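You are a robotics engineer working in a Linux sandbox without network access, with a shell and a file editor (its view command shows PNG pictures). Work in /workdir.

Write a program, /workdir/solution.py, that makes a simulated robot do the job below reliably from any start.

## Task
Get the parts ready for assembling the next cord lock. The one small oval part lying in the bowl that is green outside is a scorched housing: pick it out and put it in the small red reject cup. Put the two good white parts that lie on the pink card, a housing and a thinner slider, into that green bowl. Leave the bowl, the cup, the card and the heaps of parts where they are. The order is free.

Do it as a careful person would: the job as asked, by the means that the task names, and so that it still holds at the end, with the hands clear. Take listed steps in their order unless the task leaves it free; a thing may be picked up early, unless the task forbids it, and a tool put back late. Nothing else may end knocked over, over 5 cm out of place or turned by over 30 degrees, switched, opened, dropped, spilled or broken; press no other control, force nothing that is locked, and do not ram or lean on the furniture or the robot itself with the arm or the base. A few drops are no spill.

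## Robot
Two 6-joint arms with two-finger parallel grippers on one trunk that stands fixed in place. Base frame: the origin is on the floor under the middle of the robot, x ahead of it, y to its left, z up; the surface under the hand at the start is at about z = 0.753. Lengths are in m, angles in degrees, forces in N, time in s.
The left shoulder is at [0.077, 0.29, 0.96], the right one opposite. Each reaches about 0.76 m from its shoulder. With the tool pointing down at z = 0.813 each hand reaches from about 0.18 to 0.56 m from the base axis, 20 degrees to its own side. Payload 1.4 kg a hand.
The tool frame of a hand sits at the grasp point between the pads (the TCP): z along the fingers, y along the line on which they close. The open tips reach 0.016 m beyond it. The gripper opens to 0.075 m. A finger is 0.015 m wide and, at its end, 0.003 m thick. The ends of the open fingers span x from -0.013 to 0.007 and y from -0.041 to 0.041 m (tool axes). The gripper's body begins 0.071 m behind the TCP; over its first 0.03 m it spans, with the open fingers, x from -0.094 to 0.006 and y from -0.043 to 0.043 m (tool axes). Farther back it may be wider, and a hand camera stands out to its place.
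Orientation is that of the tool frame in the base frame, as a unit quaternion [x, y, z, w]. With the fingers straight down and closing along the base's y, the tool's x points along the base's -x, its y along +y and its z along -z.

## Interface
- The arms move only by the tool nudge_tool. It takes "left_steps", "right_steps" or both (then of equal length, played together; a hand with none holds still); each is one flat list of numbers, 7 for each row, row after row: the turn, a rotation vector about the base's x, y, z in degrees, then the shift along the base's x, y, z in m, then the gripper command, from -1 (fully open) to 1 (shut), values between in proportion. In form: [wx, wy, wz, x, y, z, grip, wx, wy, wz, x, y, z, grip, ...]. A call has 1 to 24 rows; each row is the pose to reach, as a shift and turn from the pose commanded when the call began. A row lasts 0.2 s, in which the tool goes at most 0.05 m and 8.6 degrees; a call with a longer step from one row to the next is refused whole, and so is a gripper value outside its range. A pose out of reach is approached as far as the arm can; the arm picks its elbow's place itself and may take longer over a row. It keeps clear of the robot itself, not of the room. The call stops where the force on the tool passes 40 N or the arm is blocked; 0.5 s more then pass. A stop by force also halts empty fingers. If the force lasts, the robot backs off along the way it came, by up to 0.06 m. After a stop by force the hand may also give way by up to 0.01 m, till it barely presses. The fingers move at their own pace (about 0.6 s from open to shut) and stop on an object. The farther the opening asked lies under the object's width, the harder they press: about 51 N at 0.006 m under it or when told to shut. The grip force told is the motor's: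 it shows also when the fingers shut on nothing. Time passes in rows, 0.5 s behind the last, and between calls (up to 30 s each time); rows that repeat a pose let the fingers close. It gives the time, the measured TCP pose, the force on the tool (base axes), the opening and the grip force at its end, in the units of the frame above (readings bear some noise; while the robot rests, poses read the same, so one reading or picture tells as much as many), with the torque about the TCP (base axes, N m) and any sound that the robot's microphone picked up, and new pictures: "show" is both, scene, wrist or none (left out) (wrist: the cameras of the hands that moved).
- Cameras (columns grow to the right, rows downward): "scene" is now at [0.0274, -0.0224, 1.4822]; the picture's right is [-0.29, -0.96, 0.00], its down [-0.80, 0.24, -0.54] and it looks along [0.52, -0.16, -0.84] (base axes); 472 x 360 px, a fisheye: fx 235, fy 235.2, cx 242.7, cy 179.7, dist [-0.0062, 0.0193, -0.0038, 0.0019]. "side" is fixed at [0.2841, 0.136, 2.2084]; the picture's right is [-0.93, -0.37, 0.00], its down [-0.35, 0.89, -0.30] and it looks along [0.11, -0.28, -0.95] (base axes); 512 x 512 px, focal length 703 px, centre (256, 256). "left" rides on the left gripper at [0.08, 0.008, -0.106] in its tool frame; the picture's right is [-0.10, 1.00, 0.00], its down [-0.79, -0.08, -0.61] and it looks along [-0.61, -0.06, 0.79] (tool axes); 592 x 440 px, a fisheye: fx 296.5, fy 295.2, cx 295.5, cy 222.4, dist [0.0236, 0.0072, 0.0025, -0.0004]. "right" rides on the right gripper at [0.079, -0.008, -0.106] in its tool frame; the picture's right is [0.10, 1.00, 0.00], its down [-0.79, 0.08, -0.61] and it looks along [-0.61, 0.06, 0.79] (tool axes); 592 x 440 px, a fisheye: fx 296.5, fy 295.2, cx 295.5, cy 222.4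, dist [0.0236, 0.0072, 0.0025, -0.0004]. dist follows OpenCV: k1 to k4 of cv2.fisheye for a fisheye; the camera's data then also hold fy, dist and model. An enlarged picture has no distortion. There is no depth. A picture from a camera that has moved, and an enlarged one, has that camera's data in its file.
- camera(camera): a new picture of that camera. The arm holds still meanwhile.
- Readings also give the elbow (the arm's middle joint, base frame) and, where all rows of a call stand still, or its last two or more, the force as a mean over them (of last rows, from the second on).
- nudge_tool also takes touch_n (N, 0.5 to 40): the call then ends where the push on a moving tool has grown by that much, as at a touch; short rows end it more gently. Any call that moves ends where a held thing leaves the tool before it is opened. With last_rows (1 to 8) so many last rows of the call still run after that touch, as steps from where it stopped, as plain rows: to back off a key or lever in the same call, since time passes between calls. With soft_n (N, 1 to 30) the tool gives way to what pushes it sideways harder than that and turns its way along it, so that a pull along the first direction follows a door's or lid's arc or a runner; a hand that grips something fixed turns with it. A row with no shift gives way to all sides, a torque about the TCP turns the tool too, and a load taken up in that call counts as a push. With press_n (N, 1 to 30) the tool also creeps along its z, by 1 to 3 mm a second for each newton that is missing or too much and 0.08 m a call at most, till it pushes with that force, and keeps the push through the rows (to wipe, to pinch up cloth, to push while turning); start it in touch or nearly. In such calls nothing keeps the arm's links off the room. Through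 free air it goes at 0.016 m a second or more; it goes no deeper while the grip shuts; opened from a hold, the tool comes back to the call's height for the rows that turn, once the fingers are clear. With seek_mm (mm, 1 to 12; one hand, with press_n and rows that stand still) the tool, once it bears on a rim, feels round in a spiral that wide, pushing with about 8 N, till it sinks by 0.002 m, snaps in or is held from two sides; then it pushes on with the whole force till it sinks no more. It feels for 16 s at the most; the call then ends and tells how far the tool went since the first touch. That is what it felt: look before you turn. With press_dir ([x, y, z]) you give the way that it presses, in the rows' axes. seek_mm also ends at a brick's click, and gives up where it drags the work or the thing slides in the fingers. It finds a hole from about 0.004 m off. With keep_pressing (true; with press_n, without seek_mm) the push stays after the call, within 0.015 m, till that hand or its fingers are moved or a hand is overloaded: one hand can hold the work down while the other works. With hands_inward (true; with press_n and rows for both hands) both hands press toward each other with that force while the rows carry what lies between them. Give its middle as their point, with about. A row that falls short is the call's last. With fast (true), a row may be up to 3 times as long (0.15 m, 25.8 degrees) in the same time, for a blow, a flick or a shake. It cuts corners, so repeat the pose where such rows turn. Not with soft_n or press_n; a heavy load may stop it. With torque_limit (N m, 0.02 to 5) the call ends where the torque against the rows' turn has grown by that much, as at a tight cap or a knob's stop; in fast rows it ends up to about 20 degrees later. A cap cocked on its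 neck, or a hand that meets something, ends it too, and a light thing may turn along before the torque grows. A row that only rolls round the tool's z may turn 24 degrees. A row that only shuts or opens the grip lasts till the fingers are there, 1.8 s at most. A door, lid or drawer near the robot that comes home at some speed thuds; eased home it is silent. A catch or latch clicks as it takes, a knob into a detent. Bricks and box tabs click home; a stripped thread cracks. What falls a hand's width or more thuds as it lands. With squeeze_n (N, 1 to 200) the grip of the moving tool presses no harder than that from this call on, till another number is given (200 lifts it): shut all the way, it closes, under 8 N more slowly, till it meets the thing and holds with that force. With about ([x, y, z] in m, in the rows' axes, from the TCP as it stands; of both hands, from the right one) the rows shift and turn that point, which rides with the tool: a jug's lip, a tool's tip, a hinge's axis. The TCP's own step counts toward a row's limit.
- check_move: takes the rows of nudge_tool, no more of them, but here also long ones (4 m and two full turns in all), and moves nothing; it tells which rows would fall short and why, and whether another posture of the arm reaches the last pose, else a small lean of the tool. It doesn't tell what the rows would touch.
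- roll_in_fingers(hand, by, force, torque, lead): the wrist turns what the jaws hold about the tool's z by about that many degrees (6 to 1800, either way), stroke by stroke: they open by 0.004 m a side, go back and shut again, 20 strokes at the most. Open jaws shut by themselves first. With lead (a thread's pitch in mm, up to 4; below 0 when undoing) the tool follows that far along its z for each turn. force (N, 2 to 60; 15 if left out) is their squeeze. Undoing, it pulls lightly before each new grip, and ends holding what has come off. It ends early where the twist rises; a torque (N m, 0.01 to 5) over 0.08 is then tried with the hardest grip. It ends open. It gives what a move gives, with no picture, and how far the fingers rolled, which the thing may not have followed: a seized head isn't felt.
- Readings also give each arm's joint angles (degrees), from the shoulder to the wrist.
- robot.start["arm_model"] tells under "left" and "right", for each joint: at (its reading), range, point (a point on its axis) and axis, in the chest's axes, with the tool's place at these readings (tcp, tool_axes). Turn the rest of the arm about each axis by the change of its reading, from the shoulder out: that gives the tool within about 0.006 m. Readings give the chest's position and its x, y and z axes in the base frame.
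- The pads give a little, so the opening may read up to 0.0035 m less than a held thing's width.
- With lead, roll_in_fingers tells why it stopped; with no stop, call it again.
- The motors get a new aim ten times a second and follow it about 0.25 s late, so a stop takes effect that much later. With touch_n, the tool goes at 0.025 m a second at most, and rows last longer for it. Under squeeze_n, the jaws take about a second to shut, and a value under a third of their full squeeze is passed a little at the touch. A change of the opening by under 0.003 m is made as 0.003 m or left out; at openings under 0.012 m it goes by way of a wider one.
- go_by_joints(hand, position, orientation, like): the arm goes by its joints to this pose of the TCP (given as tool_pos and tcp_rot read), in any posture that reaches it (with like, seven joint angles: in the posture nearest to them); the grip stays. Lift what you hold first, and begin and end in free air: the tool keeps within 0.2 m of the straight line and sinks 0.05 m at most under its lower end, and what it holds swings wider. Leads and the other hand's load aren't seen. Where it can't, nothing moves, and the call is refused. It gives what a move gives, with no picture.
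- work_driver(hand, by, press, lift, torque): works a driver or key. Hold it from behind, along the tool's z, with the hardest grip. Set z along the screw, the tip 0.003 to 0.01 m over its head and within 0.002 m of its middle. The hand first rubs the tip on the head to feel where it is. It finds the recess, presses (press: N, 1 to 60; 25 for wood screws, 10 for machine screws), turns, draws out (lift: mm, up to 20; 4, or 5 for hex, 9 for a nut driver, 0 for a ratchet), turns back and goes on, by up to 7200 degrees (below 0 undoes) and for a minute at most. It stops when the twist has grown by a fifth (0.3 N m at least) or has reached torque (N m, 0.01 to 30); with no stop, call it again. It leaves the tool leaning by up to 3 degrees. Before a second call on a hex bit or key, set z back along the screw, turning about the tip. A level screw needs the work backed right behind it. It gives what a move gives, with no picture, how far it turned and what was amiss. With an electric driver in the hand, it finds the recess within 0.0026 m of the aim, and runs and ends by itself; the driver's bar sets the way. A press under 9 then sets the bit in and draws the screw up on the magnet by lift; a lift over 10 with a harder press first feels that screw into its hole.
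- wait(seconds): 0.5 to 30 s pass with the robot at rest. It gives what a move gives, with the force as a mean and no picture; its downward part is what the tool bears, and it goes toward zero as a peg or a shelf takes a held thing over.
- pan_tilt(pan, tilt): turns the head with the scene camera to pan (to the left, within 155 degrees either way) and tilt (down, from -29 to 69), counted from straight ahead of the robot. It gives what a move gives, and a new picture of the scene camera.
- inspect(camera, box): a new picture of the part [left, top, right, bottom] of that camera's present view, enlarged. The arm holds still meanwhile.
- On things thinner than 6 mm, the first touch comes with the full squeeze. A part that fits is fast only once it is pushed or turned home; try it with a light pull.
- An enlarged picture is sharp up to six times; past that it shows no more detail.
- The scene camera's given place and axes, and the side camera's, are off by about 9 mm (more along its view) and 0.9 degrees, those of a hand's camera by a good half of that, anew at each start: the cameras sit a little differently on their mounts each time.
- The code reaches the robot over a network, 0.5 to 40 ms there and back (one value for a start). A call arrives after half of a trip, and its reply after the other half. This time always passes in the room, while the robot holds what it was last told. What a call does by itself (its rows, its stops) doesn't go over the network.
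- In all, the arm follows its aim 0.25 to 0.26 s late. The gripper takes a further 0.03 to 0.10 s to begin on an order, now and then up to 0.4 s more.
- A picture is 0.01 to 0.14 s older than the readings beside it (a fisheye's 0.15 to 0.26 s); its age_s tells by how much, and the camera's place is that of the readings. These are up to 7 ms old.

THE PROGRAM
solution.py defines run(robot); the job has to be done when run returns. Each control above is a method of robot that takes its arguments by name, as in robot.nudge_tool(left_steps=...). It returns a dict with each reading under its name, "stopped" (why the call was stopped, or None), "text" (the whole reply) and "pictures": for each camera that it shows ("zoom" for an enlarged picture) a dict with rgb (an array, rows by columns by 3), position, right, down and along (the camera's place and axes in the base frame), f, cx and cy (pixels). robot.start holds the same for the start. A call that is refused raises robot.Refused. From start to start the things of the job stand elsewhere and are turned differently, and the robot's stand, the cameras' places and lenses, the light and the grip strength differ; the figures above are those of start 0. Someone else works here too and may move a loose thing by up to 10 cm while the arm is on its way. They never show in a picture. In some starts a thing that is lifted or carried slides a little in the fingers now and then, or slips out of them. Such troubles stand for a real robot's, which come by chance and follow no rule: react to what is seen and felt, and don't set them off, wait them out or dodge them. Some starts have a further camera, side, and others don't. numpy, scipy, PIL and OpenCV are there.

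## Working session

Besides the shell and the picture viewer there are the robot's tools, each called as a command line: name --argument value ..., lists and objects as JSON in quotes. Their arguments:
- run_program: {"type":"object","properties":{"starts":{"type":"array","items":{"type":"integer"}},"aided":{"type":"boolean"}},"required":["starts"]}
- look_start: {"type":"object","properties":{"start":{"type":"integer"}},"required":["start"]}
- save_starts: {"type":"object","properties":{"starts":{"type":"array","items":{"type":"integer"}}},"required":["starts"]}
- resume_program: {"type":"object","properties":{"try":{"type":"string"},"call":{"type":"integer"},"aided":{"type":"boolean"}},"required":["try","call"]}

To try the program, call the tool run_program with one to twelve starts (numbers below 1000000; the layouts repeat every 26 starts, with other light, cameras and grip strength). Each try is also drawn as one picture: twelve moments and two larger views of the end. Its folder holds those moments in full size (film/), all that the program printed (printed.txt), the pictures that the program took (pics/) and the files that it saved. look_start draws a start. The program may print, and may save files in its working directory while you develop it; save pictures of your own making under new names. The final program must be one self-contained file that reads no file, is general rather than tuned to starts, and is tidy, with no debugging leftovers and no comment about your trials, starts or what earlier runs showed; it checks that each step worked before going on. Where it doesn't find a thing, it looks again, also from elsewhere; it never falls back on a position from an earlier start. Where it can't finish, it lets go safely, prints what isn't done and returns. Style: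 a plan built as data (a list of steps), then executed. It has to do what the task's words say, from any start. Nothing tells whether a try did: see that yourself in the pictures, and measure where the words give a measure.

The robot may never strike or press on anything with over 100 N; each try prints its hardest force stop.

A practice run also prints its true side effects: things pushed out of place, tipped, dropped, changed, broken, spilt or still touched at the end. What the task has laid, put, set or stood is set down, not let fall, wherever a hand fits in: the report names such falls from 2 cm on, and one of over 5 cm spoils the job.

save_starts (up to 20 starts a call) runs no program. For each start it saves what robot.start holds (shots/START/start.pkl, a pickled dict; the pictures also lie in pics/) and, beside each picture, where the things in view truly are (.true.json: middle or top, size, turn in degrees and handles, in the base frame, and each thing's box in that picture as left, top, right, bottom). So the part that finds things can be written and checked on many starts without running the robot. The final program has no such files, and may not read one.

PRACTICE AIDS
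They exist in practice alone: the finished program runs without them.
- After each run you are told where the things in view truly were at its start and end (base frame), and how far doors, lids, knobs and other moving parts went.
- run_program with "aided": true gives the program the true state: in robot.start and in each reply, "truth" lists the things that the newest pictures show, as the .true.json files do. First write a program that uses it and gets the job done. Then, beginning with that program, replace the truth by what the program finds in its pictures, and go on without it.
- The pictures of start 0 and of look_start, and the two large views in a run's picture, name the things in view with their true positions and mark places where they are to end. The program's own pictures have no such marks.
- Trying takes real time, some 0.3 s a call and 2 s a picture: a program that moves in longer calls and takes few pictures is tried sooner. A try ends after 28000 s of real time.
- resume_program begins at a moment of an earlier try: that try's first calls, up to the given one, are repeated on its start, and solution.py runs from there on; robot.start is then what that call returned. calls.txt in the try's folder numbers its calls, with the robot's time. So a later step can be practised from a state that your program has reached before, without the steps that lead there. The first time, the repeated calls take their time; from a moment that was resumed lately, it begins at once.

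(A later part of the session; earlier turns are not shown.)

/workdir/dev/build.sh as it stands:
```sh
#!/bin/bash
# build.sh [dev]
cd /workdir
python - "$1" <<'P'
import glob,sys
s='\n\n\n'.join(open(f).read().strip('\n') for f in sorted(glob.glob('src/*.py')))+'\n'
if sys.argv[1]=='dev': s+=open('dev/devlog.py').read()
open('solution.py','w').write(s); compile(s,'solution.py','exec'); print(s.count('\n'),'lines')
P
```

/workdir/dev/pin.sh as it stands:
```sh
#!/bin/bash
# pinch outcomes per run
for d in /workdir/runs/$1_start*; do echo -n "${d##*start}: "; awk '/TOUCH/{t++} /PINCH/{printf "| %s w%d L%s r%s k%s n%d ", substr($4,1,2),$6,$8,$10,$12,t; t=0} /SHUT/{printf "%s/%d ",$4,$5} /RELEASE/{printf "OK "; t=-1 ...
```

View /workdir/dev/m1.png

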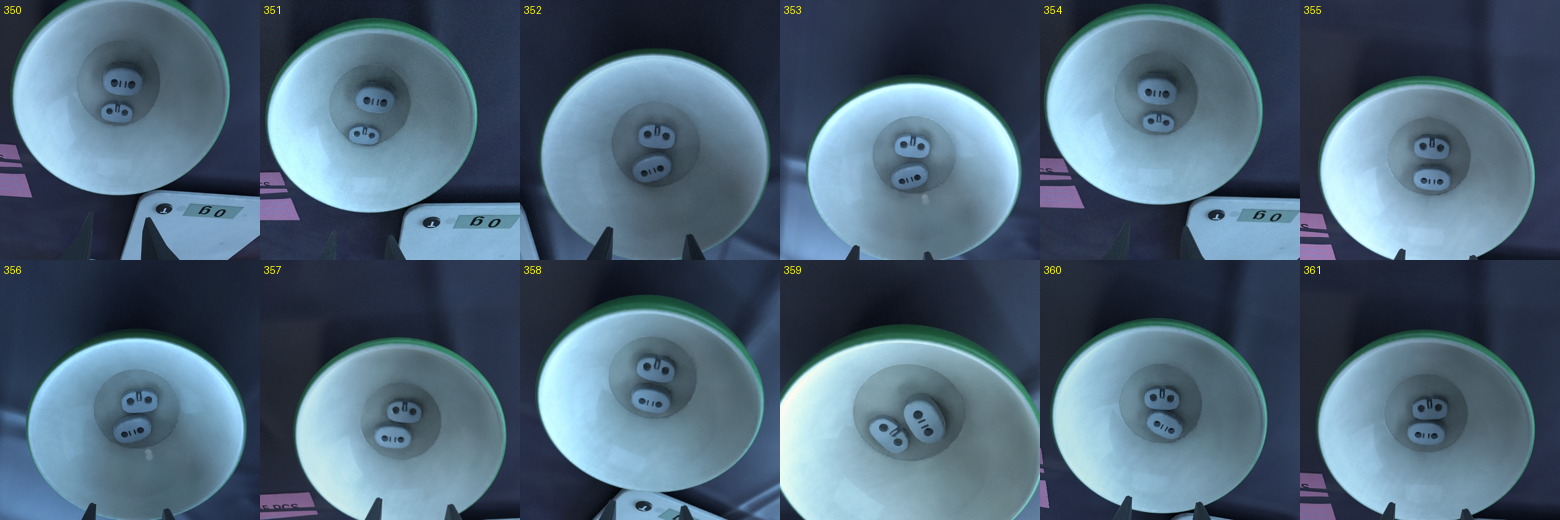

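View /workdir/runs/053_start360/film.png

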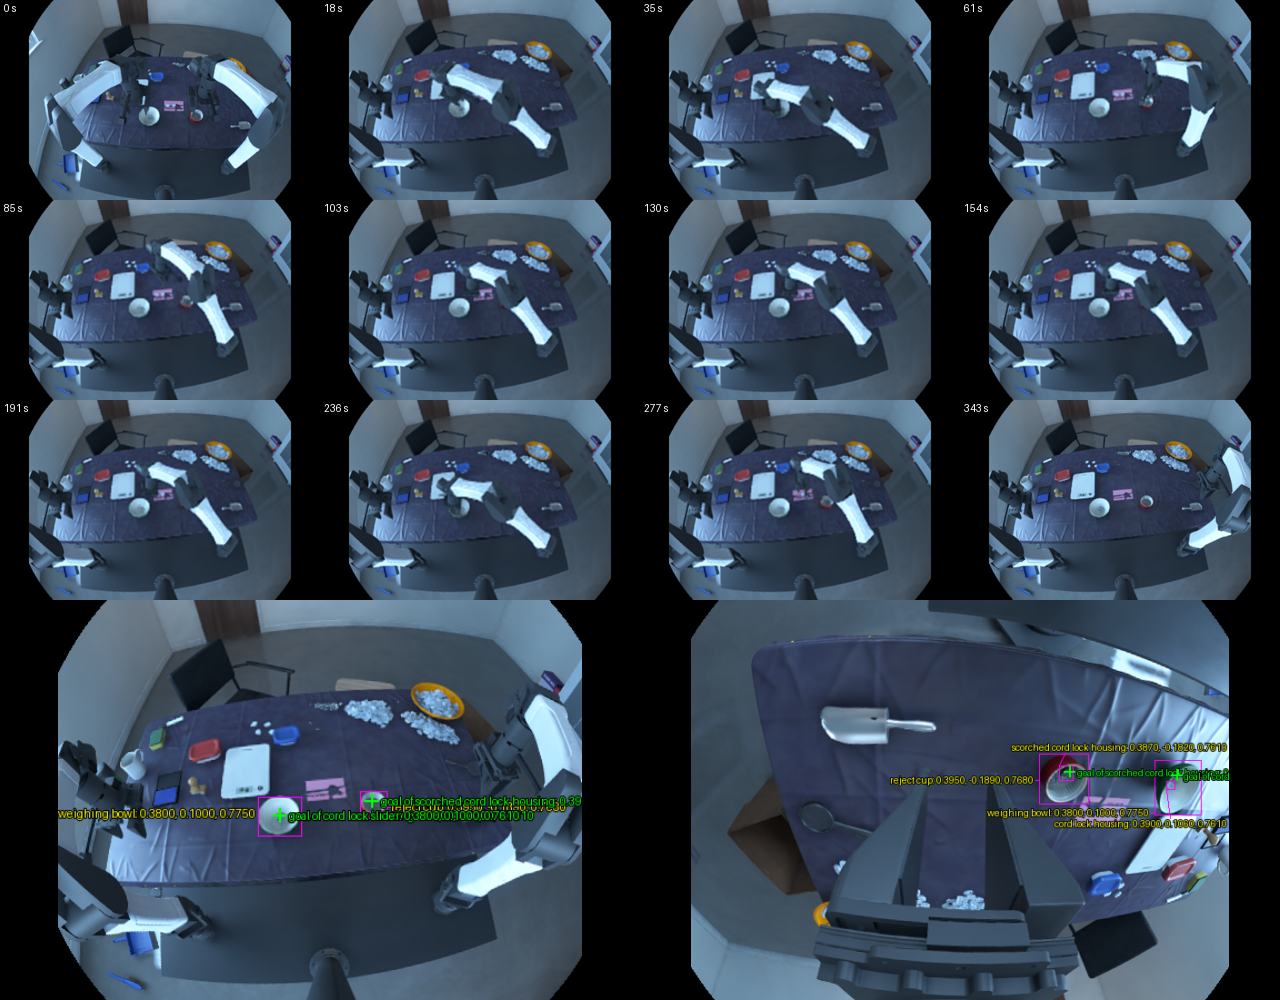

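run_program --starts '[362,363,718894,160278,15872,703104,541107,585960,405558,916304,15257,850653]'

```text
start 362: the program ran to its end; ended at 214 s after 201 calls; force stops 0; side effects: none; picture: runs/054_start362/film.png
truly, at the start (base frame, m): scorched cord lock housing middle [0.43, 0.05, 0.761], turned 90.0 degrees; reject cup middle [0.377, -0.082, 0.768], turned 22.0 degrees; cord lock housing middle [0.53, -0.06, 0.754], turned 90.0 degrees; weighing bowl middle [0.43, 0.05, 0.775], turned 90.0 degrees; cord lock slider middle [0.531, -0.1, 0.753], turned 90.0 degrees; cord lock housing middle [0.77, -0.613, 0.768], turned 10.0 degrees; cord lock housing middle [0.745, -0.606, 0.766], turned -152.0 degrees; cord lock housing middle [0.737, -0.595, 0.76], turned -102.0 degrees; cord lock housing middle [0.77, -0.577, 0.763], turned 168.0 degrees; cord lock housing middle [0.759, -0.588, 0.769], turned 123.0 degrees; cord lock housing middle [0.783, -0.588, 0.767], turned 174.0 degrees; cord lock housing middle [0.742, -0.579, 0.765], turned 139.0 degrees; cord lock housing middle [0.712, -0.606, 0.759], turned -32.0 degrees; cord lock housing middle [0.731, -0.626, 0.766], turned -59.0 degrees; cord lock housing middle [0.764, -0.565, 0.77], turned 23.0 degrees; cord lock housing middle [0.742, -0.557, 0.76], turned 6.0 degrees
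truly, at the end (base frame, m): scorched cord lock housing middle [0.366, -0.073, 0.761], turned -42.0 degrees; reject cup middle [0.377, -0.082, 0.768], turned 22.0 degrees; cord lock housing middle [0.439, 0.045, 0.761], turned -146.0 degrees; weighing bowl middle [0.43, 0.05, 0.775], turned 90.0 degrees; cord lock slider middle [0.422, 0.056, 0.76], turned 57.0 degrees; cord lock housing middle [0.77, -0.613, 0.768], turned 10.0 degrees; cord lock housing middle [0.745, -0.606, 0.766], turned -152.0 degrees; cord lock housing middle [0.737, -0.595, 0.76], turned -102.0 degrees; cord lock housing middle [0.77, -0.577, 0.763], turned 168.0 degrees; cord lock housing middle [0.759, -0.588, 0.769], turned 123.0 degrees; cord lock housing middle [0.783, -0.588, 0.767], turned 174.0 degrees; cord lock housing middle [0.742, -0.579, 0.765], turned 139.0 degrees; cord lock housing middle [0.712, -0.606, 0.759], turned -32.0 degrees; cord lock housing middle [0.731, -0.626, 0.766], turned -59.0 degrees; cord lock housing middle [0.764, -0.565, 0.77], turned 23.0 degrees; cord lock housing middle [0.742, -0.557, 0.76], turned 6.0 degrees
Done.

start 363: the program ran to its end; ended at 298 s after 251 calls; force stops 0; side effects: none; picture: runs/054_start363/film.png
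truly, at the start (base frame, m): scorched cord lock housing middle [0.48, 0.05, 0.761], turned 90.0 degrees; reject cup middle [0.385, -0.108, 0.768], turned -142.0 degrees; cord lock housing middle [0.58, -0.06, 0.754], turned 90.0 degrees; weighing bowl middle [0.48, 0.05, 0.775], turned 90.0 degrees; cord lock slider middle [0.581, -0.1, 0.753], turned 90.0 degrees; cord lock housing middle [0.82, -0.613, 0.768], turned 10.0 degrees; cord lock housing middle [0.795, -0.606, 0.766], turned -152.0 degrees; cord lock housing middle [0.82, -0.577, 0.763], turned 168.0 degrees; cord lock housing middle [0.809, -0.588, 0.769], turned 123.0 degrees; cord lock housing middle [0.833, -0.588, 0.767], turned 174.0 degrees; cord lock housing middle [0.792, -0.579, 0.765], turned 139.0 degrees; cord lock housing middle [0.762, -0.606, 0.759], turned -32.0 degrees; cord lock housing middle [0.814, -0.565, 0.77], turned 23.0 degrees; cord lock housing middle [0.802, -0.536, 0.757], turned -139.0 degrees; cord lock housing middle [0.792, -0.557, 0.76], turned 6.0 degrees; cord lock housing middle [0.775, -0.614, 0.768], turned 114.0 degrees
truly, at the end (base frame, m): scorched cord lock housing middle [0.398, -0.127, 0.761], turned 129.0 degrees; reject cup middle [0.387, -0.112, 0.768], turned -144.0 degrees; cord lock housing middle [0.49, 0.053, 0.761], turned 100.0 degrees; weighing bowl middle [0.48, 0.05, 0.775], turned 90.0 degrees; cord lock slider middle [0.468, 0.048, 0.76], turned 100.0 degrees; cord lock housing middle [0.82, -0.613, 0.768], turned 10.0 degrees; cord lock housing middle [0.795, -0.606, 0.766], turned -152.0 degrees; cord lock housing middle [0.82, -0.577, 0.763], turned 168.0 degrees; cord lock housing middle [0.809, -0.588, 0.769], turned 123.0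 degrees; cord lock housing middle [0.833, -0.588, 0.767], turned 174.0 degrees; cord lock housing middle [0.792, -0.579, 0.765], turned 139.0 degrees; cord lock housing middle [0.762, -0.606, 0.759], turned -32.0 degrees; cord lock housing middle [0.814, -0.565, 0.77], turned 23.0 degrees; cord lock housing middle [0.792, -0.557, 0.76], turned 6.0 degrees; cord lock housing middle [0.775, -0.614, 0.768], turned 114.0 degrees; cord lock housing middle [0.824, -0.548, 0.776], turned 134.0 degrees
Done.

start 718894: the program ran to its end; ended at 302 s after 251 calls; force stops 0; side effects: none; picture: runs/054_start718894/film.png
truly, at the start (base frame, m): scorched cord lock housing middle [0.48, 0.05, 0.761], turned 90.0 degrees; reject cup middle [0.399, -0.175, 0.768], turned 156.0 degrees; cord lock housing middle [0.58, -0.06, 0.754], turned 90.0 degrees; weighing bowl middle [0.48, 0.05, 0.775], turned 90.0 degrees; cord lock slider middle [0.581, -0.1, 0.753], turned 90.0 degrees; cord lock housing middle [0.82, -0.613, 0.768], turned 10.0 degrees; cord lock housing middle [0.795, -0.606, 0.766], turned -152.0 degrees; cord lock housing middle [0.82, -0.577, 0.763], turned 168.0 degrees; cord lock housing middle [0.809, -0.588, 0.769], turned 123.0 degrees; cord lock housing middle [0.833, -0.588, 0.767], turned 174.0 degrees; cord lock housing middle [0.792, -0.579, 0.765], turned 139.0 degrees; cord lock housing middle [0.762, -0.606, 0.759], turned -32.0 degrees; cord lock housing middle [0.781, -0.626, 0.766], turned -59.0 degrees; cord lock housing middle [0.814, -0.565, 0.77], turned 23.0 degrees; cord lock housing middle [0.802, -0.536, 0.757], turned -139.0 degrees; cord lock housing middle [0.792, -0.557, 0.76], turned 6.0 degrees
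truly, at the end (base frame, m): scorched cord lock housing middle [0.401, -0.196, 0.761], turned 90.0 degrees; reject cup middle [0.4, -0.177, 0.768], turned 157.0 degrees; cord lock housing middle [0.489, 0.053, 0.761], turned 104.0 degrees; weighing bowl middle [0.48, 0.05, 0.775], turned 90.0 degrees; cord lock slider middle [0.47, 0.05, 0.76], turned 102.0 degrees; cord lock housing middle [0.82, -0.613, 0.768], turned 10.0 degrees; cord lock housing middle [0.795, -0.606, 0.766], turned -152.0 degrees; cord lock housing middle [0.82, -0.577, 0.763], turned 168.0 degrees; cord lock housing middle [0.809, -0.588, 0.769], turned 123.0 degrees; cord lock housing middle [0.833, -0.588, 0.767], turned 174.0 degrees; cord lock housing middle [0.792, -0.579, 0.765], turned 139.0 degrees; cord lock housing middle [0.762, -0.606, 0.759], turned -32.0 degrees; cord lock housing middle [0.781, -0.626, 0.766], turned -59.0 degrees; cord lock housing middle [0.814, -0.565, 0.77], turned 23.0 degrees; cord lock housing middle [0.802, -0.536, 0.757], turned -139.0 degrees; cord lock housing middle [0.792, -0.557, 0.76], turned 6.0 degrees
Done.

start 160278: the program ran to its end; ended at 213 s after 190 calls; force stops 0; side effects: none; picture: runs/054_start160278/film.png
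truly, at the start (base frame, m): scorched cord lock housing middle [0.43, 0.0, 0.761], turned 90.0 degrees; reject cup middle [0.362, -0.23, 0.768], turned 9.0 degrees; cord lock housing middle [0.53, -0.11, 0.754], turned 90.0 degrees; weighing bowl middle [0.43, 0.0, 0.775], turned 90.0 degrees; cord lock slider middle [0.531, -0.15, 0.753], turned 90.0 degrees; cord lock housing middle [0.77, -0.663, 0.768], turned 10.0 degrees; cord lock housing middle [0.745, -0.656, 0.766], turned -152.0 degrees; cord lock housing middle [0.77, -0.627, 0.763], turned 168.0 degrees; cord lock housing middle [0.759, -0.638, 0.769], turned 123.0 degrees; cord lock housing middle [0.783, -0.638, 0.767], turned 174.0 degrees; cord lock housing middle [0.742, -0.629, 0.765], turned 139.0 degrees; cord lock housing middle [0.712, -0.656, 0.759], turned -32.0 degrees; cord lock housing middle [0.731, -0.676, 0.766], turned -59.0 degrees; cord lock housing middle [0.764, -0.615, 0.77], turned 23.0 degrees; cord lock housing middle [0.752, -0.586, 0.757], turned -139.0 degrees; cord lock housing middle [0.742, -0.607, 0.76], turned 6.0 degrees
truly, at the end (base frame, m): scorched cord lock housing middle [0.352, -0.221, 0.761], turned -46.0 degrees; reject cup middle [0.362, -0.23, 0.768], turned 9.0 degrees; cord lock housing middle [0.432, 0.013, 0.761], turned -158.0 degrees; weighing bowl middle [0.43, 0.0, 0.775], turned 90.0 degrees; cord lock slider middle [0.425, -0.012, 0.76], turned 163.0 degrees; cord lock housing middle [0.77, -0.663, 0.768], turned 10.0 degrees; cord lock housing middle [0.745, -0.656, 0.766], turned -152.0 degrees; cord lock housing middle [0.77, -0.627, 0.763], turned 168.0 degrees; cord lock housing middle [0.759, -0.638, 0.769], turned 123.0 degrees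; cord lock housing middle [0.783, -0.638, 0.767], turned 174.0 degrees; cord lock housing middle [0.742, -0.629, 0.765], turned 139.0 degrees; cord lock housing middle [0.712, -0.656, 0.759], turned -32.0 degrees; cord lock housing middle [0.731, -0.676, 0.766], turned -59.0 degrees; cord lock housing middle [0.764, -0.615, 0.77], turned 23.0 degrees; cord lock housing middle [0.752, -0.586, 0.757], turned -139.0 degrees; cord lock housing middle [0.742, -0.607, 0.76], turned 6.0 degrees
Done.

start 15872: the program ran to its end; ended at 231 s after 205 calls; force stops 0; side effects: none; picture: runs/054_start15872/film.png
truly, at the start (base frame, m): scorched cord lock housing middle [0.43, 0.05, 0.761], turned 90.0 degrees; reject cup middle [0.355, -0.105, 0.768], turned -107.0 degrees; cord lock housing middle [0.53, -0.06, 0.754], turned 90.0 degrees; weighing bowl middle [0.43, 0.05, 0.775], turned 90.0 degrees; cord lock slider middle [0.531, -0.1, 0.753], turned 90.0 degrees; cord lock housing middle [0.77, -0.613, 0.768], turned 10.0 degrees; cord lock housing middle [0.744, -0.606, 0.766], turned -152.0 degrees; cord lock housing middle [0.77, -0.577, 0.763], turned 168.0 degrees; cord lock housing middle [0.759, -0.589, 0.769], turned 123.0 degrees; cord lock housing middle [0.783, -0.588, 0.767], turned 174.0 degrees; cord lock housing middle [0.742, -0.579, 0.765], turned 139.0 degrees; cord lock housing middle [0.712, -0.607, 0.759], turned -32.0 degrees; cord lock housing middle [0.764, -0.565, 0.77], turned 23.0 degrees; cord lock housing middle [0.752, -0.536, 0.757], turned -139.0 degrees; cord lock housing middle [0.741, -0.557, 0.76], turned 6.0 degrees; cord lock housing middle [0.724, -0.614, 0.768], turned 114.0 degrees
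truly, at the end (base frame, m): scorched cord lock housing middle [0.368, -0.119, 0.761], turned 122.0 degrees; reject cup middle [0.355, -0.106, 0.768], turned -107.0 degrees; cord lock housing middle [0.439, 0.046, 0.761], turned -157.0 degrees; weighing bowl middle [0.43, 0.05, 0.775], turned 90.0 degrees; cord lock slider middle [0.416, 0.051, 0.76], turned 88.0 degrees; cord lock housing middle [0.77, -0.613, 0.768], turned 10.0 degrees; cord lock housing middle [0.744, -0.606, 0.766], turned -152.0 degrees; cord lock housing middle [0.77, -0.577, 0.763], turned 168.0 degrees; cord lock housing middle [0.759, -0.589, 0.769], turned 123.0 degrees; cord lock housing middle [0.783, -0.588, 0.767], turned 174.0 degrees; cord lock housing middle [0.742, -0.579, 0.765], turned 139.0 degrees; cord lock housing middle [0.712, -0.607, 0.759], turned -32.0 degrees; cord lock housing middle [0.764, -0.565, 0.77], turned 23.0 degrees; cord lock housing middle [0.752, -0.536, 0.757], turned -139.0 degrees; cord lock housing middle [0.741, -0.557, 0.76], turned 6.0 degrees; cord lock housing middle [0.724, -0.614, 0.768], turned 114.0 degrees
Done.

start 703104: the program ran to its end; ended at 241 s after 218 calls; force stops 0; side effects: none; picture: runs/054_start703104/film.png
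truly, at the start (base frame, m): scorched cord lock housing middle [0.43, 0.05, 0.761], turned 90.0 degrees; reject cup middle [0.355, -0.105, 0.768], turned -107.0 degrees; cord lock housing middle [0.53, -0.06, 0.754], turned 90.0 degrees; weighing bowl middle [0.43, 0.05, 0.775], turned 90.0 degrees; cord lock slider middle [0.531, -0.1, 0.753], turned 90.0 degrees; cord lock housing middle [0.77, -0.613, 0.768], turned 10.0 degrees; cord lock housing middle [0.745, -0.606, 0.766], turned -152.0 degrees; cord lock housing middle [0.77, -0.577, 0.763], turned 168.0 degrees; cord lock housing middle [0.759, -0.588, 0.769], turned 123.0 degrees; cord lock housing middle [0.783, -0.588, 0.767], turned 174.0 degrees; cord lock housing middle [0.742, -0.579, 0.765], turned 139.0 degrees; cord lock housing middle [0.712, -0.606, 0.759], turned -32.0 degrees; cord lock housing middle [0.731, -0.626, 0.766], turned -59.0 degrees; cord lock housing middle [0.764, -0.565, 0.77], turned 23.0 degrees; cord lock housing middle [0.752, -0.536, 0.757], turned -139.0 degrees; cord lock housing middle [0.742, -0.557, 0.76], turned 6.0 degrees
truly, at the end (base frame, m): scorched cord lock housing middle [0.364, -0.116, 0.761], turned 117.0 degrees; reject cup middle [0.355, -0.105, 0.768], turned -107.0 degrees; cord lock housing middle [0.433, 0.063, 0.761], turned -157.0 degrees; weighing bowl middle [0.43, 0.05, 0.775], turned 90.0 degrees; cord lock slider middle [0.425, 0.039, 0.76], turned 163.0 degrees; cord lock housing middle [0.77, -0.613, 0.768], turned 10.0 degrees; cord lock housing middle [0.745, -0.606, 0.766], turned -152.0 degrees; cord lock housing middle [0.77, -0.577, 0.763], turned 168.0 degrees; cord lock housing middle [0.759, -0.588, 0.769], turned 123.0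 degrees; cord lock housing middle [0.783, -0.588, 0.767], turned 174.0 degrees; cord lock housing middle [0.742, -0.579, 0.765], turned 139.0 degrees; cord lock housing middle [0.712, -0.606, 0.759], turned -32.0 degrees; cord lock housing middle [0.764, -0.565, 0.77], turned 23.0 degrees; cord lock housing middle [0.752, -0.536, 0.757], turned -139.0 degrees; cord lock housing middle [0.742, -0.557, 0.76], turned 6.0 degrees; cord lock housing middle [0.725, -0.614, 0.768], turned 114.0 degrees
Done.

start 541107: the program ran to its end; ended at 386 s after 305 calls; force stops 0; side effects: slider in work was dropped, not set down; cord lock slider was let fall 5 cm into its place; picture: runs/054_start541107/film.png
truly, at the start (base frame, m): scorched cord lock housing middle [0.43, 0.1, 0.761], turned 90.0 degrees; reject cup middle [0.384, -0.036, 0.768], turned 163.0 degrees; cord lock housing middle [0.53, -0.01, 0.754], turned 90.0 degrees; weighing bowl middle [0.43, 0.1, 0.775], turned 90.0 degrees; cord lock slider middle [0.531, -0.05, 0.753], turned 90.0 degrees; cord lock housing middle [0.77, -0.563, 0.768], turned 10.0 degrees; cord lock housing middle [0.744, -0.556, 0.766], turned -152.0 degrees; cord lock housing middle [0.77, -0.527, 0.763], turned 168.0 degrees; cord lock housing middle [0.759, -0.539, 0.769], turned 123.0 degrees; cord lock housing middle [0.783, -0.538, 0.767], turned 174.0 degrees; cord lock housing middle [0.742, -0.529, 0.765], turned 139.0 degrees; cord lock housing middle [0.712, -0.557, 0.759], turned -32.0 degrees; cord lock housing middle [0.731, -0.577, 0.766], turned -59.0 degrees; cord lock housing middle [0.764, -0.515, 0.77], turned 23.0 degrees; cord lock housing middle [0.752, -0.486, 0.757],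 turned -139.0 degrees; cord lock housing middle [0.741, -0.507, 0.76], turned 6.0 degrees
truly, at the end (base frame, m): scorched cord lock housing middle [0.373, -0.047, 0.761], turned -134.0 degrees; reject cup middle [0.384, -0.036, 0.768], turned 163.0 degrees; cord lock housing middle [0.437, 0.103, 0.761], turned 89.0 degrees; weighing bowl middle [0.43, 0.1, 0.775], turned 90.0 degrees; cord lock slider middle [0.439, 0.098, 0.766], turned 120.0 degrees; cord lock housing middle [0.77, -0.563, 0.768], turned 10.0 degrees; cord lock housing middle [0.744, -0.556, 0.766], turned -152.0 degrees; cord lock housing middle [0.77, -0.527, 0.763], turned 168.0 degrees; cord lock housing middle [0.759, -0.539, 0.769], turned 123.0 degrees; cord lock housing middle [0.783, -0.538, 0.767], turned 174.0 degrees; cord lock housing middle [0.742, -0.529, 0.765], turned 139.0 degrees; cord lock housing middle [0.712, -0.557, 0.759], turned -32.0 degrees; cord lock housing middle [0.764, -0.515, 0.77], turned 23.0 degrees; cord lock housing middle [0.741, -0.507, 0.76], turned 6.0 degrees; cord lock housing middle [0.724, -0.564, 0.768], turned 114.0 degrees; cord lock housing middle [0.759, -0.483, 0.763], turned -93.0 degrees
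Looking again: the fingers don't have the good housing by its sides.
Looking again: the right arm stopped: stopped in row 3 (right hand): the held thing left the tool; the commanded pose is now the measured one.
Not done: see that the good housing is still in the bowl (the good housing can't be seen); set the slider down (it slipped from the fingers)

start 585960: the program ran to its end; ended at 236 s after 206 calls; force stops 0; side effects: none; picture: runs/054_start585960/film.png
truly, at the start (base frame, m): scorched cord lock housing middle [0.43, 0.05, 0.761], turned 90.0 degrees; reject cup middle [0.377, -0.082, 0.768], turned 22.0 degrees; cord lock housing middle [0.53, -0.06, 0.754], turned 90.0 degrees; weighing bowl middle [0.43, 0.05, 0.775], turned 90.0 degrees; cord lock slider middle [0.531, -0.1, 0.753], turned 90.0 degrees; cord lock housing middle [0.77, -0.613, 0.768], turned 10.0 degrees; cord lock housing middle [0.744, -0.606, 0.766], turned -152.0 degrees; cord lock housing middle [0.736, -0.595, 0.76], turned -102.0 degrees; cord lock housing middle [0.77, -0.577, 0.763], turned 168.0 degrees; cord lock housing middle [0.759, -0.589, 0.769], turned 123.0 degrees; cord lock housing middle [0.783, -0.588, 0.767], turned 174.0 degrees; cord lock housing middle [0.742, -0.579, 0.765], turned 139.0 degrees; cord lock housing middle [0.712, -0.607, 0.759], turned -32.0 degrees; cord lock housing middle [0.731, -0.627, 0.766], turned -59.0 degrees; cord lock housing middle [0.764, -0.565, 0.77], turned 23.0 degrees; cord lock housing middle [0.752, -0.536, 0.757], turned -139.0 degrees
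truly, at the end (base frame, m): scorched cord lock housing middle [0.366, -0.074, 0.761], turned -43.0 degrees; reject cup middle [0.376, -0.083, 0.768], turned 22.0 degrees; cord lock housing middle [0.441, 0.047, 0.761], turned -151.0 degrees; weighing bowl middle [0.43, 0.05, 0.775], turned 90.0 degrees; cord lock slider middle [0.417, 0.054, 0.76], turned 72.0 degrees; cord lock housing middle [0.77, -0.613, 0.768], turned 10.0 degrees; cord lock housing middle [0.744, -0.606, 0.766], turned -152.0 degrees; cord lock housing middle [0.736, -0.595, 0.76], turned -102.0 degrees; cord lock housing middle [0.77, -0.577, 0.763], turned 168.0 degrees; cord lock housing middle [0.759, -0.589, 0.769], turned 123.0 degrees; cord lock housing middle [0.783, -0.588, 0.767], turned 174.0 degrees; cord lock housing middle [0.742, -0.579, 0.765], turned 139.0 degrees; cord lock housing middle [0.712, -0.607, 0.759], turned -32.0 degrees; cord lock housing middle [0.731, -0.627, 0.766], turned -59.0 degrees; cord lock housing middle [0.764, -0.565, 0.77], turned 23.0 degrees; cord lock housing middle [0.752, -0.536, 0.757], turned -139.0 degrees
Done.

start 405558: the program ran to its end; ended at 238 s after 207 calls; force stops 0; side effects: none; picture: runs/054_start405558/film.png
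truly, at the start (base frame, m): scorched cord lock housing middle [0.43, 0.1, 0.761], turned 90.0 degrees; reject cup middle [0.333, -0.08, 0.768], turned 110.0 degrees; cord lock housing middle [0.53, -0.01, 0.754], turned 90.0 degrees; weighing bowl middle [0.43, 0.1, 0.775], turned 90.0 degrees; cord lock slider middle [0.531, -0.05, 0.753], turned 90.0 degrees; cord lock housing middle [0.77, -0.563, 0.768], turned 10.0 degrees; cord lock housing middle [0.745, -0.556, 0.766], turned -152.0 degrees; cord lock housing middle [0.77, -0.527, 0.763], turned 168.0 degrees; cord lock housing middle [0.759, -0.538, 0.769], turned 123.0 degrees; cord lock housing middle [0.783, -0.538, 0.767], turned 174.0 degrees; cord lock housing middle [0.742, -0.529, 0.765], turned 139.0 degrees; cord lock housing middle [0.712, -0.556, 0.759], turned -32.0 degrees; cord lock housing middle [0.731, -0.576, 0.766], turned -59.0 degrees; cord lock housing middle [0.764, -0.515, 0.77], turned 23.0 degrees; cord lock housing middle [0.752, -0.486, 0.757], turned -139.0 degrees; cord lock housing middle [0.742, -0.507, 0.76], turned 6.0 degrees
truly, at the end (base frame, m): scorched cord lock housing middle [0.317, -0.082, 0.761], turned -172.0 degrees; reject cup middle [0.333, -0.081, 0.768], turned 110.0 degrees; cord lock housing middle [0.438, 0.099, 0.761], turned 82.0 degrees; weighing bowl middle [0.43, 0.1, 0.775], turned 90.0 degrees; cord lock slider middle [0.42, 0.102, 0.76], turned 93.0 degrees; cord lock housing middle [0.77, -0.563, 0.768], turned 10.0 degrees; cord lock housing middle [0.745, -0.556, 0.766], turned -152.0 degrees; cord lock housing middle [0.77, -0.527, 0.763], turned 168.0 degrees; cord lock housing middle [0.759, -0.538, 0.769], turned 123.0 degrees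; cord lock housing middle [0.783, -0.538, 0.767], turned 174.0 degrees; cord lock housing middle [0.742, -0.529, 0.765], turned 139.0 degrees; cord lock housing middle [0.712, -0.556, 0.759], turned -32.0 degrees; cord lock housing middle [0.731, -0.576, 0.766], turned -59.0 degrees; cord lock housing middle [0.764, -0.515, 0.77], turned 23.0 degrees; cord lock housing middle [0.752, -0.486, 0.757], turned -139.0 degrees; cord lock housing middle [0.742, -0.507, 0.76], turned 6.0 degrees
Done.

start 916304: the program ran to its end; ended at 320 s after 276 calls; force stops 0; side effects: none; picture: runs/054_start916304/film.png
truly, at the start (base frame, m): scorched cord lock housing middle [0.43, 0.05, 0.761], turned 90.0 degrees; reject cup middle [0.355, -0.105, 0.768], turned -107.0 degrees; cord lock housing middle [0.53, -0.06, 0.754], turned 90.0 degrees; weighing bowl middle [0.43, 0.05, 0.775], turned 90.0 degrees; cord lock slider middle [0.531, -0.1, 0.753], turned 90.0 degrees; cord lock housing middle [0.77, -0.613, 0.768], turned 10.0 degrees; cord lock housing middle [0.744, -0.606, 0.766], turned -152.0 degrees; cord lock housing middle [0.77, -0.577, 0.763], turned 168.0 degrees; cord lock housing middle [0.774, -0.608, 0.76], turned -83.0 degrees; cord lock housing middle [0.759, -0.589, 0.769], turned 123.0 degrees; cord lock housing middle [0.783, -0.588, 0.767], turned 174.0 degrees; cord lock housing middle [0.742, -0.579, 0.765], turned 139.0 degrees; cord lock housing middle [0.712, -0.607, 0.759], turned -32.0 degrees; cord lock housing middle [0.731, -0.627, 0.766], turned -59.0 degrees; cord lock housing middle [0.764, -0.565, 0.77], turned 23.0 degrees; cord lock housing middle [0.752, -0.536, 0.757], turned -139.0 degrees
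truly, at the end (base frame, m): scorched cord lock housing middle [0.368, -0.121, 0.761], turned 123.0 degrees; reject cup middle [0.355, -0.105, 0.768], turned -107.0 degrees; cord lock housing middle [0.442, 0.049, 0.761], turned -156.0 degrees; weighing bowl middle [0.43, 0.05, 0.775], turned 90.0 degrees; cord lock slider middle [0.419, 0.051, 0.76], turned 89.0 degrees; cord lock housing middle [0.77, -0.613, 0.768], turned 10.0 degrees; cord lock housing middle [0.744, -0.606, 0.766], turned -152.0 degrees; cord lock housing middle [0.77, -0.577, 0.763], turned 168.0 degrees; cord lock housing middle [0.774, -0.608, 0.76], turned -83.0 degrees; cord lock housing middle [0.759, -0.589, 0.769], turned 123.0 degrees; cord lock housing middle [0.783, -0.588, 0.767], turned 174.0 degrees; cord lock housing middle [0.742, -0.579, 0.765], turned 139.0 degrees; cord lock housing middle [0.712, -0.607, 0.759], turned -32.0 degrees; cord lock housing middle [0.764, -0.565, 0.77], turned 23.0 degrees; cord lock housing middle [0.752, -0.536, 0.757], turned -139.0 degrees; cord lock housing middle [0.741, -0.557, 0.76], turned 6.0 degrees
Looking again: the right arm stopped: stopped in row 5 (right hand): the held thing left the tool; the commanded pose is now the measured one.
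Done.

start 15257: the program ran to its end; ended at 316 s after 272 calls; force stops 0; side effects: none; picture: runs/054_start15257/film.png
truly, at the start (base frame, m): scorched cord lock housing middle [0.43, 0.1, 0.761], turned 90.0 degrees; reject cup middle [0.384, -0.036, 0.768], turned 163.0 degrees; cord lock housing middle [0.53, -0.01, 0.754], turned 90.0 degrees; weighing bowl middle [0.43, 0.1, 0.775], turned 90.0 degrees; cord lock slider middle [0.531, -0.05, 0.753], turned 90.0 degrees; cord lock housing middle [0.77, -0.563, 0.768], turned 10.0 degrees; cord lock housing middle [0.745, -0.556, 0.766], turned -152.0 degrees; cord lock housing middle [0.77, -0.527, 0.763], turned 168.0 degrees; cord lock housing middle [0.759, -0.538, 0.769], turned 123.0 degrees; cord lock housing middle [0.783, -0.538, 0.767], turned 174.0 degrees; cord lock housing middle [0.742, -0.529, 0.765], turned 139.0 degrees; cord lock housing middle [0.712, -0.556, 0.759], turned -32.0 degrees; cord lock housing middle [0.731, -0.576, 0.766], turned -59.0 degrees; cord lock housing middle [0.764, -0.515, 0.77], turned 23.0 degrees; cord lock housing middle [0.752, -0.486, 0.757], turned -139.0 degrees; cord lock housing middle [0.742, -0.507, 0.76], turned 6.0 degrees
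truly, at the end (base frame, m): scorched cord lock housing middle [0.376, -0.045, 0.761], turned -134.0 degrees; reject cup middle [0.384, -0.036, 0.768], turned 163.0 degrees; cord lock housing middle [0.423, 0.104, 0.761], turned 82.0 degrees; weighing bowl middle [0.43, 0.1, 0.775], turned 90.0 degrees; cord lock slider middle [0.445, 0.102, 0.76], turned 89.0 degrees; cord lock housing middle [0.77, -0.563, 0.768], turned 10.0 degrees; cord lock housing middle [0.745, -0.556, 0.766], turned -152.0 degrees; cord lock housing middle [0.77, -0.527, 0.763], turned 168.0 degrees; cord lock housing middle [0.759, -0.538, 0.769], turned 123.0 degrees; cord lock housing middle [0.783, -0.538, 0.767], turned 174.0 degrees; cord lock housing middle [0.742, -0.529, 0.765], turned 139.0 degrees; cord lock housing middle [0.712, -0.556, 0.759], turned -32.0 degrees; cord lock housing middle [0.731, -0.576, 0.766], turned -59.0 degrees; cord lock housing middle [0.764, -0.515, 0.77], turned 23.0 degrees; cord lock housing middle [0.752, -0.486, 0.757], turned -139.0 degrees; cord lock housing middle [0.742, -0.507, 0.76], turned 6.0 degrees
Done.

start 850653: the program ran to its end; ended at 1433 s after 1169 calls; force stops 0; side effects: slider in work was dropped, not set down; cord lock slider was let fall 7 cm into its place; picture: runs/054_start850653/film.png
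truly, at the start (base frame, m): scorched cord lock housing middle [0.53, 0.15, 0.761], turned 90.0 degrees; reject cup middle [0.442, -0.133, 0.768], turned 137.0 degrees; cord lock housing middle [0.63, 0.04, 0.754], turned 90.0 degrees; weighing bowl middle [0.53, 0.15, 0.775], turned 90.0 degrees; cord lock slider middle [0.631, 0.0, 0.753], turned 90.0 degrees; cord lock housing middle [0.87, -0.513, 0.768], turned 10.0 degrees; cord lock housing middle [0.845, -0.506, 0.766], turned -152.0 degrees; cord lock housing middle [0.837, -0.495, 0.76], turned -102.0 degrees; cord lock housing middle [0.87, -0.477, 0.763], turned 168.0 degrees; cord lock housing middle [0.859, -0.488, 0.769], turned 123.0 degrees; cord lock housing middle [0.883, -0.488, 0.767], turned 174.0 degrees; cord lock housing middle [0.842, -0.479, 0.765], turned 139.0 degrees; cord lock housing middle [0.812, -0.506, 0.759], turned -32.0 degrees; cord lock housing middle [0.831, -0.526, 0.766], turned -59.0 degrees; cord lock housing middle [0.864, -0.465, 0.77], turned 23.0 degrees; cord lock housing middle [0.852, -0.436, 0.757], turned -139.0 degrees
truly, at the end (base frame, m): scorched cord lock housing middle [0.442, -0.144, 0.761], turned -87.0 degrees; reject cup middle [0.442, -0.133, 0.768], turned 137.0 degrees; cord lock housing middle [0.542, 0.15, 0.761], turned 86.0 degrees; weighing bowl middle [0.53, 0.15, 0.775], turned 90.0 degrees; cord lock slider middle [0.652, -0.006, 0.758], turned -175.0 degrees; cord lock housing middle [0.87, -0.513, 0.768], turned 10.0 degrees; cord lock housing middle [0.845, -0.506, 0.766], turned -152.0 degrees; cord lock housing middle [0.837, -0.495, 0.76], turned -102.0 degrees; cord lock housing middle [0.87, -0.477, 0.763], turned 168.0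 degrees; cord lock housing middle [0.859, -0.488, 0.769], turned 123.0 degrees; cord lock housing middle [0.883, -0.488, 0.767], turned 174.0 degrees; cord lock housing middle [0.842, -0.479, 0.765], turned 139.0 degrees; cord lock housing middle [0.812, -0.506, 0.759], turned -32.0 degrees; cord lock housing middle [0.831, -0.526, 0.766], turned -59.0 degrees; cord lock housing middle [0.864, -0.465, 0.77], turned 23.0 degrees; cord lock housing middle [0.852, -0.436, 0.757], turned -139.0 degrees
Looking again: the left hand meets the ground at a wrong height.
Looking again: the left hand meets the ground at a wrong height.
Looking again: the fingers don't have the good housing by its sides.
Looking again: the fingers don't have the good housing by its sides.
Looking again: the fingers don't have the good housing by its sides.
Looking again: the fingers don't have the good housing by its sides.
Looking again: the fingers don't have the good housing by its sides.
Looking again: the fingers don't have the good housing by its sides.
Looking again: the fingers don't have the good housing by its sides.
Looking again: the fingers don't have the slider by its sides.
Looking again: the left arm stopped: stopped in row 10 (left hand): the held thing left the tool; the commanded pose is now the measured one.
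Not done: put the slider in the green bowl (the slider can't be seen); set the slider down (it slipped from the fingers)
```

```bash
cd /workdir && cat dev/mt.py && for s in 541107 850653 916304; do echo == $s; grep -n "left the tool" runs/054_start$s/calls.txt | cut -c1-200; ls runs/054_start$s/pics/*.png | wc -l; done; sed -n 200,206p runs/054_start541107/calls.txt | cut -c1-250
```

```text
import sys,glob
from PIL import Image,ImageDraw
d=glob.glob(f'/workdir/runs/{sys.argv[1].replace("_","_start")}')[0]; a,b=int(sys.argv[2]),int(sys.argv[3]); W=int(sys.argv[4]) if len(sys.argv)>4 else 160
fs=[f for f in sorted(glob.glob(d+'/pics/*_zoom.png')) if a<=int(f.split('/')[-1][:3])<=b]
n=1280//W
M=Image.new('RGB',(W*n,W*((len(fs)+n-1)//n)))
for i,f in enumerate(fs):
    im=Image.open(f).convert('RGB').resize((W,W),Image.LANCZOS); ImageDraw.Draw(im).text((3,3),f.split('/')[-1][:3],fill=(255,255,0)); M.paste(im,(W*(i%n),W*(i//n)))
M.save('/workdir/dev/m1.png'); print(len(fs))
== 541107
98
== 850653
230
== 916304
63
200 237.7 s check_move
201 237.7 s check_move
202 237.9 s check_move
203 237.9 s check_move
204 238.1 s check_move
205 238.1 s check_move
206 238.2 s check_move
```

```bash
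cd /workdir && dev/build.sh dev
```

```text
1615 lines
```

run_program --starts '[541107,850653,916304]' --aided true

```text
start 541107: the program ran to its end; ended at 304 s after 261 calls; force stops 0; side effects: none; picture: runs/055_start541107/film.png
truly, at the start (base frame, m): scorched cord lock housing middle [0.43, 0.1, 0.761], turned 90.0 degrees; reject cup middle [0.384, -0.036, 0.768], turned 163.0 degrees; cord lock housing middle [0.53, -0.01, 0.754], turned 90.0 degrees; weighing bowl middle [0.43, 0.1, 0.775], turned 90.0 degrees; cord lock slider middle [0.531, -0.05, 0.753], turned 90.0 degrees; cord lock housing middle [0.77, -0.563, 0.768], turned 10.0 degrees; cord lock housing middle [0.744, -0.556, 0.766], turned -152.0 degrees; cord lock housing middle [0.77, -0.527, 0.763], turned 168.0 degrees; cord lock housing middle [0.759, -0.539, 0.769], turned 123.0 degrees; cord lock housing middle [0.783, -0.538, 0.767], turned 174.0 degrees; cord lock housing middle [0.742, -0.529, 0.765], turned 139.0 degrees; cord lock housing middle [0.712, -0.557, 0.759], turned -32.0 degrees; cord lock housing middle [0.731, -0.577, 0.766], turned -59.0 degrees; cord lock housing middle [0.764, -0.515, 0.77], turned 23.0 degrees; cord lock housing middle [0.752, -0.486, 0.757], turned -139.0 degrees; cord lock housing middle [0.741, -0.507, 0.76], turned 6.0 degrees
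truly, at the end (base frame, m): scorched cord lock housing middle [0.374, -0.045, 0.761], turned -134.0 degrees; reject cup middle [0.384, -0.036, 0.768], turned 163.0 degrees; cord lock housing middle [0.422, 0.103, 0.761], turned 82.0 degrees; weighing bowl middle [0.43, 0.1, 0.775], turned 90.0 degrees; cord lock slider middle [0.445, 0.102, 0.76], turned 90.0 degrees; cord lock housing middle [0.77, -0.563, 0.768], turned 10.0 degrees; cord lock housing middle [0.744, -0.556, 0.766], turned -152.0 degrees; cord lock housing middle [0.77, -0.527, 0.763], turned 168.0 degrees; cord lock housing middle [0.759, -0.539, 0.769], turned 123.0 degrees; cord lock housing middle [0.783, -0.538, 0.767], turned 174.0 degrees; cord lock housing middle [0.742, -0.529, 0.765], turned 139.0 degrees; cord lock housing middle [0.712, -0.557, 0.759], turned -32.0 degrees; cord lock housing middle [0.764, -0.515, 0.77], turned 23.0 degrees; cord lock housing middle [0.741, -0.507, 0.76], turned 6.0 degrees; cord lock housing middle [0.724, -0.564, 0.768], turned 114.0 degrees; cord lock housing middle [0.759, -0.483, 0.763], turned -93.0 degrees
Done.
robot s 304, calls 207, real s 504

start 850653: the program ran to its end; ended at 1265 s after 1116 calls; force stops 0; side effects: none; picture: runs/055_start850653/film.png
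truly, at the start (base frame, m): scorched cord lock housing middle [0.53, 0.15, 0.761], turned 90.0 degrees; reject cup middle [0.442, -0.133, 0.768], turned 137.0 degrees; cord lock housing middle [0.63, 0.04, 0.754], turned 90.0 degrees; weighing bowl middle [0.53, 0.15, 0.775], turned 90.0 degrees; cord lock slider middle [0.631, 0.0, 0.753], turned 90.0 degrees; cord lock housing middle [0.87, -0.513, 0.768], turned 10.0 degrees; cord lock housing middle [0.845, -0.506, 0.766], turned -152.0 degrees; cord lock housing middle [0.837, -0.495, 0.76], turned -102.0 degrees; cord lock housing middle [0.87, -0.477, 0.763], turned 168.0 degrees; cord lock housing middle [0.859, -0.488, 0.769], turned 123.0 degrees; cord lock housing middle [0.883, -0.488, 0.767], turned 174.0 degrees; cord lock housing middle [0.842, -0.479, 0.765], turned 139.0 degrees; cord lock housing middle [0.812, -0.506, 0.759], turned -32.0 degrees; cord lock housing middle [0.831, -0.526, 0.766], turned -59.0 degrees; cord lock housing middle [0.864, -0.465, 0.77], turned 23.0 degrees; cord lock housing middle [0.852, -0.436, 0.757], turned -139.0 degrees
truly, at the end (base frame, m): scorched cord lock housing middle [0.517, 0.152, 0.761], turned 94.0 degrees; reject cup middle [0.442, -0.133, 0.768], turned 137.0 degrees; cord lock housing middle [0.535, 0.148, 0.761], turned 101.0 degrees; weighing bowl middle [0.525, 0.154, 0.775], turned 91.0 degrees; cord lock slider middle [0.531, 0.169, 0.76], turned 169.0 degrees; cord lock housing middle [0.87, -0.513, 0.768], turned 10.0 degrees; cord lock housing middle [0.845, -0.506, 0.766], turned -152.0 degrees; cord lock housing middle [0.837, -0.495, 0.76], turned -102.0 degrees; cord lock housing middle [0.87, -0.477, 0.763], turned 168.0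 degrees; cord lock housing middle [0.859, -0.488, 0.769], turned 123.0 degrees; cord lock housing middle [0.883, -0.488, 0.767], turned 174.0 degrees; cord lock housing middle [0.842, -0.479, 0.765], turned 139.0 degrees; cord lock housing middle [0.812, -0.506, 0.759], turned -32.0 degrees; cord lock housing middle [0.831, -0.526, 0.766], turned -59.0 degrees; cord lock housing middle [0.864, -0.465, 0.77], turned 23.0 degrees; cord lock housing middle [0.852, -0.436, 0.757], turned -139.0 degrees
Looking again: the left hand meets the ground at a wrong height.
Looking again: the left hand meets the ground at a wrong height.
Looking again: the left hand meets the ground at a wrong height.
Looking again: the left hand meets the ground at a wrong height.
Looking again: the left hand meets the ground at a wrong height.
Looking again: the left hand meets the ground at a wrong height.
Looking again: the left hand meets the ground at a wrong height.
Looking again: the left hand meets the ground at a wrong height.
Looking again: the left arm doesn't get to its place.
Looking again: the left arm doesn't get to its place.
Looking again: the left arm stopped: stopped in row 5 (left hand): the held thing left the tool; the commanded pose is now the measured one.
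Looking again: the fingers don't get beside the slider.
Looking again: the fingers don't have the slider by its sides.
Not done: put the scorched housing in the red cup (the left hand meets the ground at a wrong height)
robot s 1265, calls 924, real s 1939

start 916304: the program ran to its end; ended at 364 s after 322 calls; force stops 0; side effects: none; picture: runs/055_start916304/film.png
truly, at the start (base frame, m): scorched cord lock housing middle [0.43, 0.05, 0.761], turned 90.0 degrees; reject cup middle [0.355, -0.105, 0.768], turned -107.0 degrees; cord lock housing middle [0.53, -0.06, 0.754], turned 90.0 degrees; weighing bowl middle [0.43, 0.05, 0.775], turned 90.0 degrees; cord lock slider middle [0.531, -0.1, 0.753], turned 90.0 degrees; cord lock housing middle [0.77, -0.613, 0.768], turned 10.0 degrees; cord lock housing middle [0.744, -0.606, 0.766], turned -152.0 degrees; cord lock housing middle [0.77, -0.577, 0.763], turned 168.0 degrees; cord lock housing middle [0.774, -0.608, 0.76], turned -83.0 degrees; cord lock housing middle [0.759, -0.589, 0.769], turned 123.0 degrees; cord lock housing middle [0.783, -0.588, 0.767], turned 174.0 degrees; cord lock housing middle [0.742, -0.579, 0.765], turned 139.0 degrees; cord lock housing middle [0.712, -0.607, 0.759], turned -32.0 degrees; cord lock housing middle [0.731, -0.627, 0.766], turned -59.0 degrees; cord lock housing middle [0.764, -0.565, 0.77], turned 23.0 degrees; cord lock housing middle [0.752, -0.536, 0.757], turned -139.0 degrees
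truly, at the end (base frame, m): scorched cord lock housing middle [0.372, -0.118, 0.761], turned 124.0 degrees; reject cup middle [0.355, -0.107, 0.768], turned -107.0 degrees; cord lock housing middle [0.433, 0.062, 0.761], turned 158.0 degrees; weighing bowl middle [0.43, 0.05, 0.775], turned 90.0 degrees; cord lock slider middle [0.424, 0.04, 0.76], turned 149.0 degrees; cord lock housing middle [0.731, -0.571, 0.753], turned 145.0 degrees; cord lock housing middle [0.77, -0.613, 0.768], turned 10.0 degrees; cord lock housing middle [0.744, -0.606, 0.766], turned -152.0 degrees; cord lock housing middle [0.77, -0.577, 0.763], turned 168.0 degrees; cord lock housing middle [0.774, -0.608, 0.76], turned -83.0 degrees; cord lock housing middle [0.759, -0.589, 0.769], turned 123.0 degrees; cord lock housing middle [0.783, -0.588, 0.767], turned 174.0 degrees; cord lock housing middle [0.742, -0.579, 0.765], turned 139.0 degrees; cord lock housing middle [0.712, -0.607, 0.759], turned -32.0 degrees; cord lock housing middle [0.731, -0.627, 0.766], turned -59.0 degrees; cord lock housing middle [0.764, -0.565, 0.77], turned 23.0 degrees
Looking again: the right arm stopped: stopped in row 11 (right hand): the held thing left the tool; the commanded pose is now the measured one.
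Looking again: the good housing isn't seen where it lay.
Done.
robot s 364, calls 245, real s 626
```

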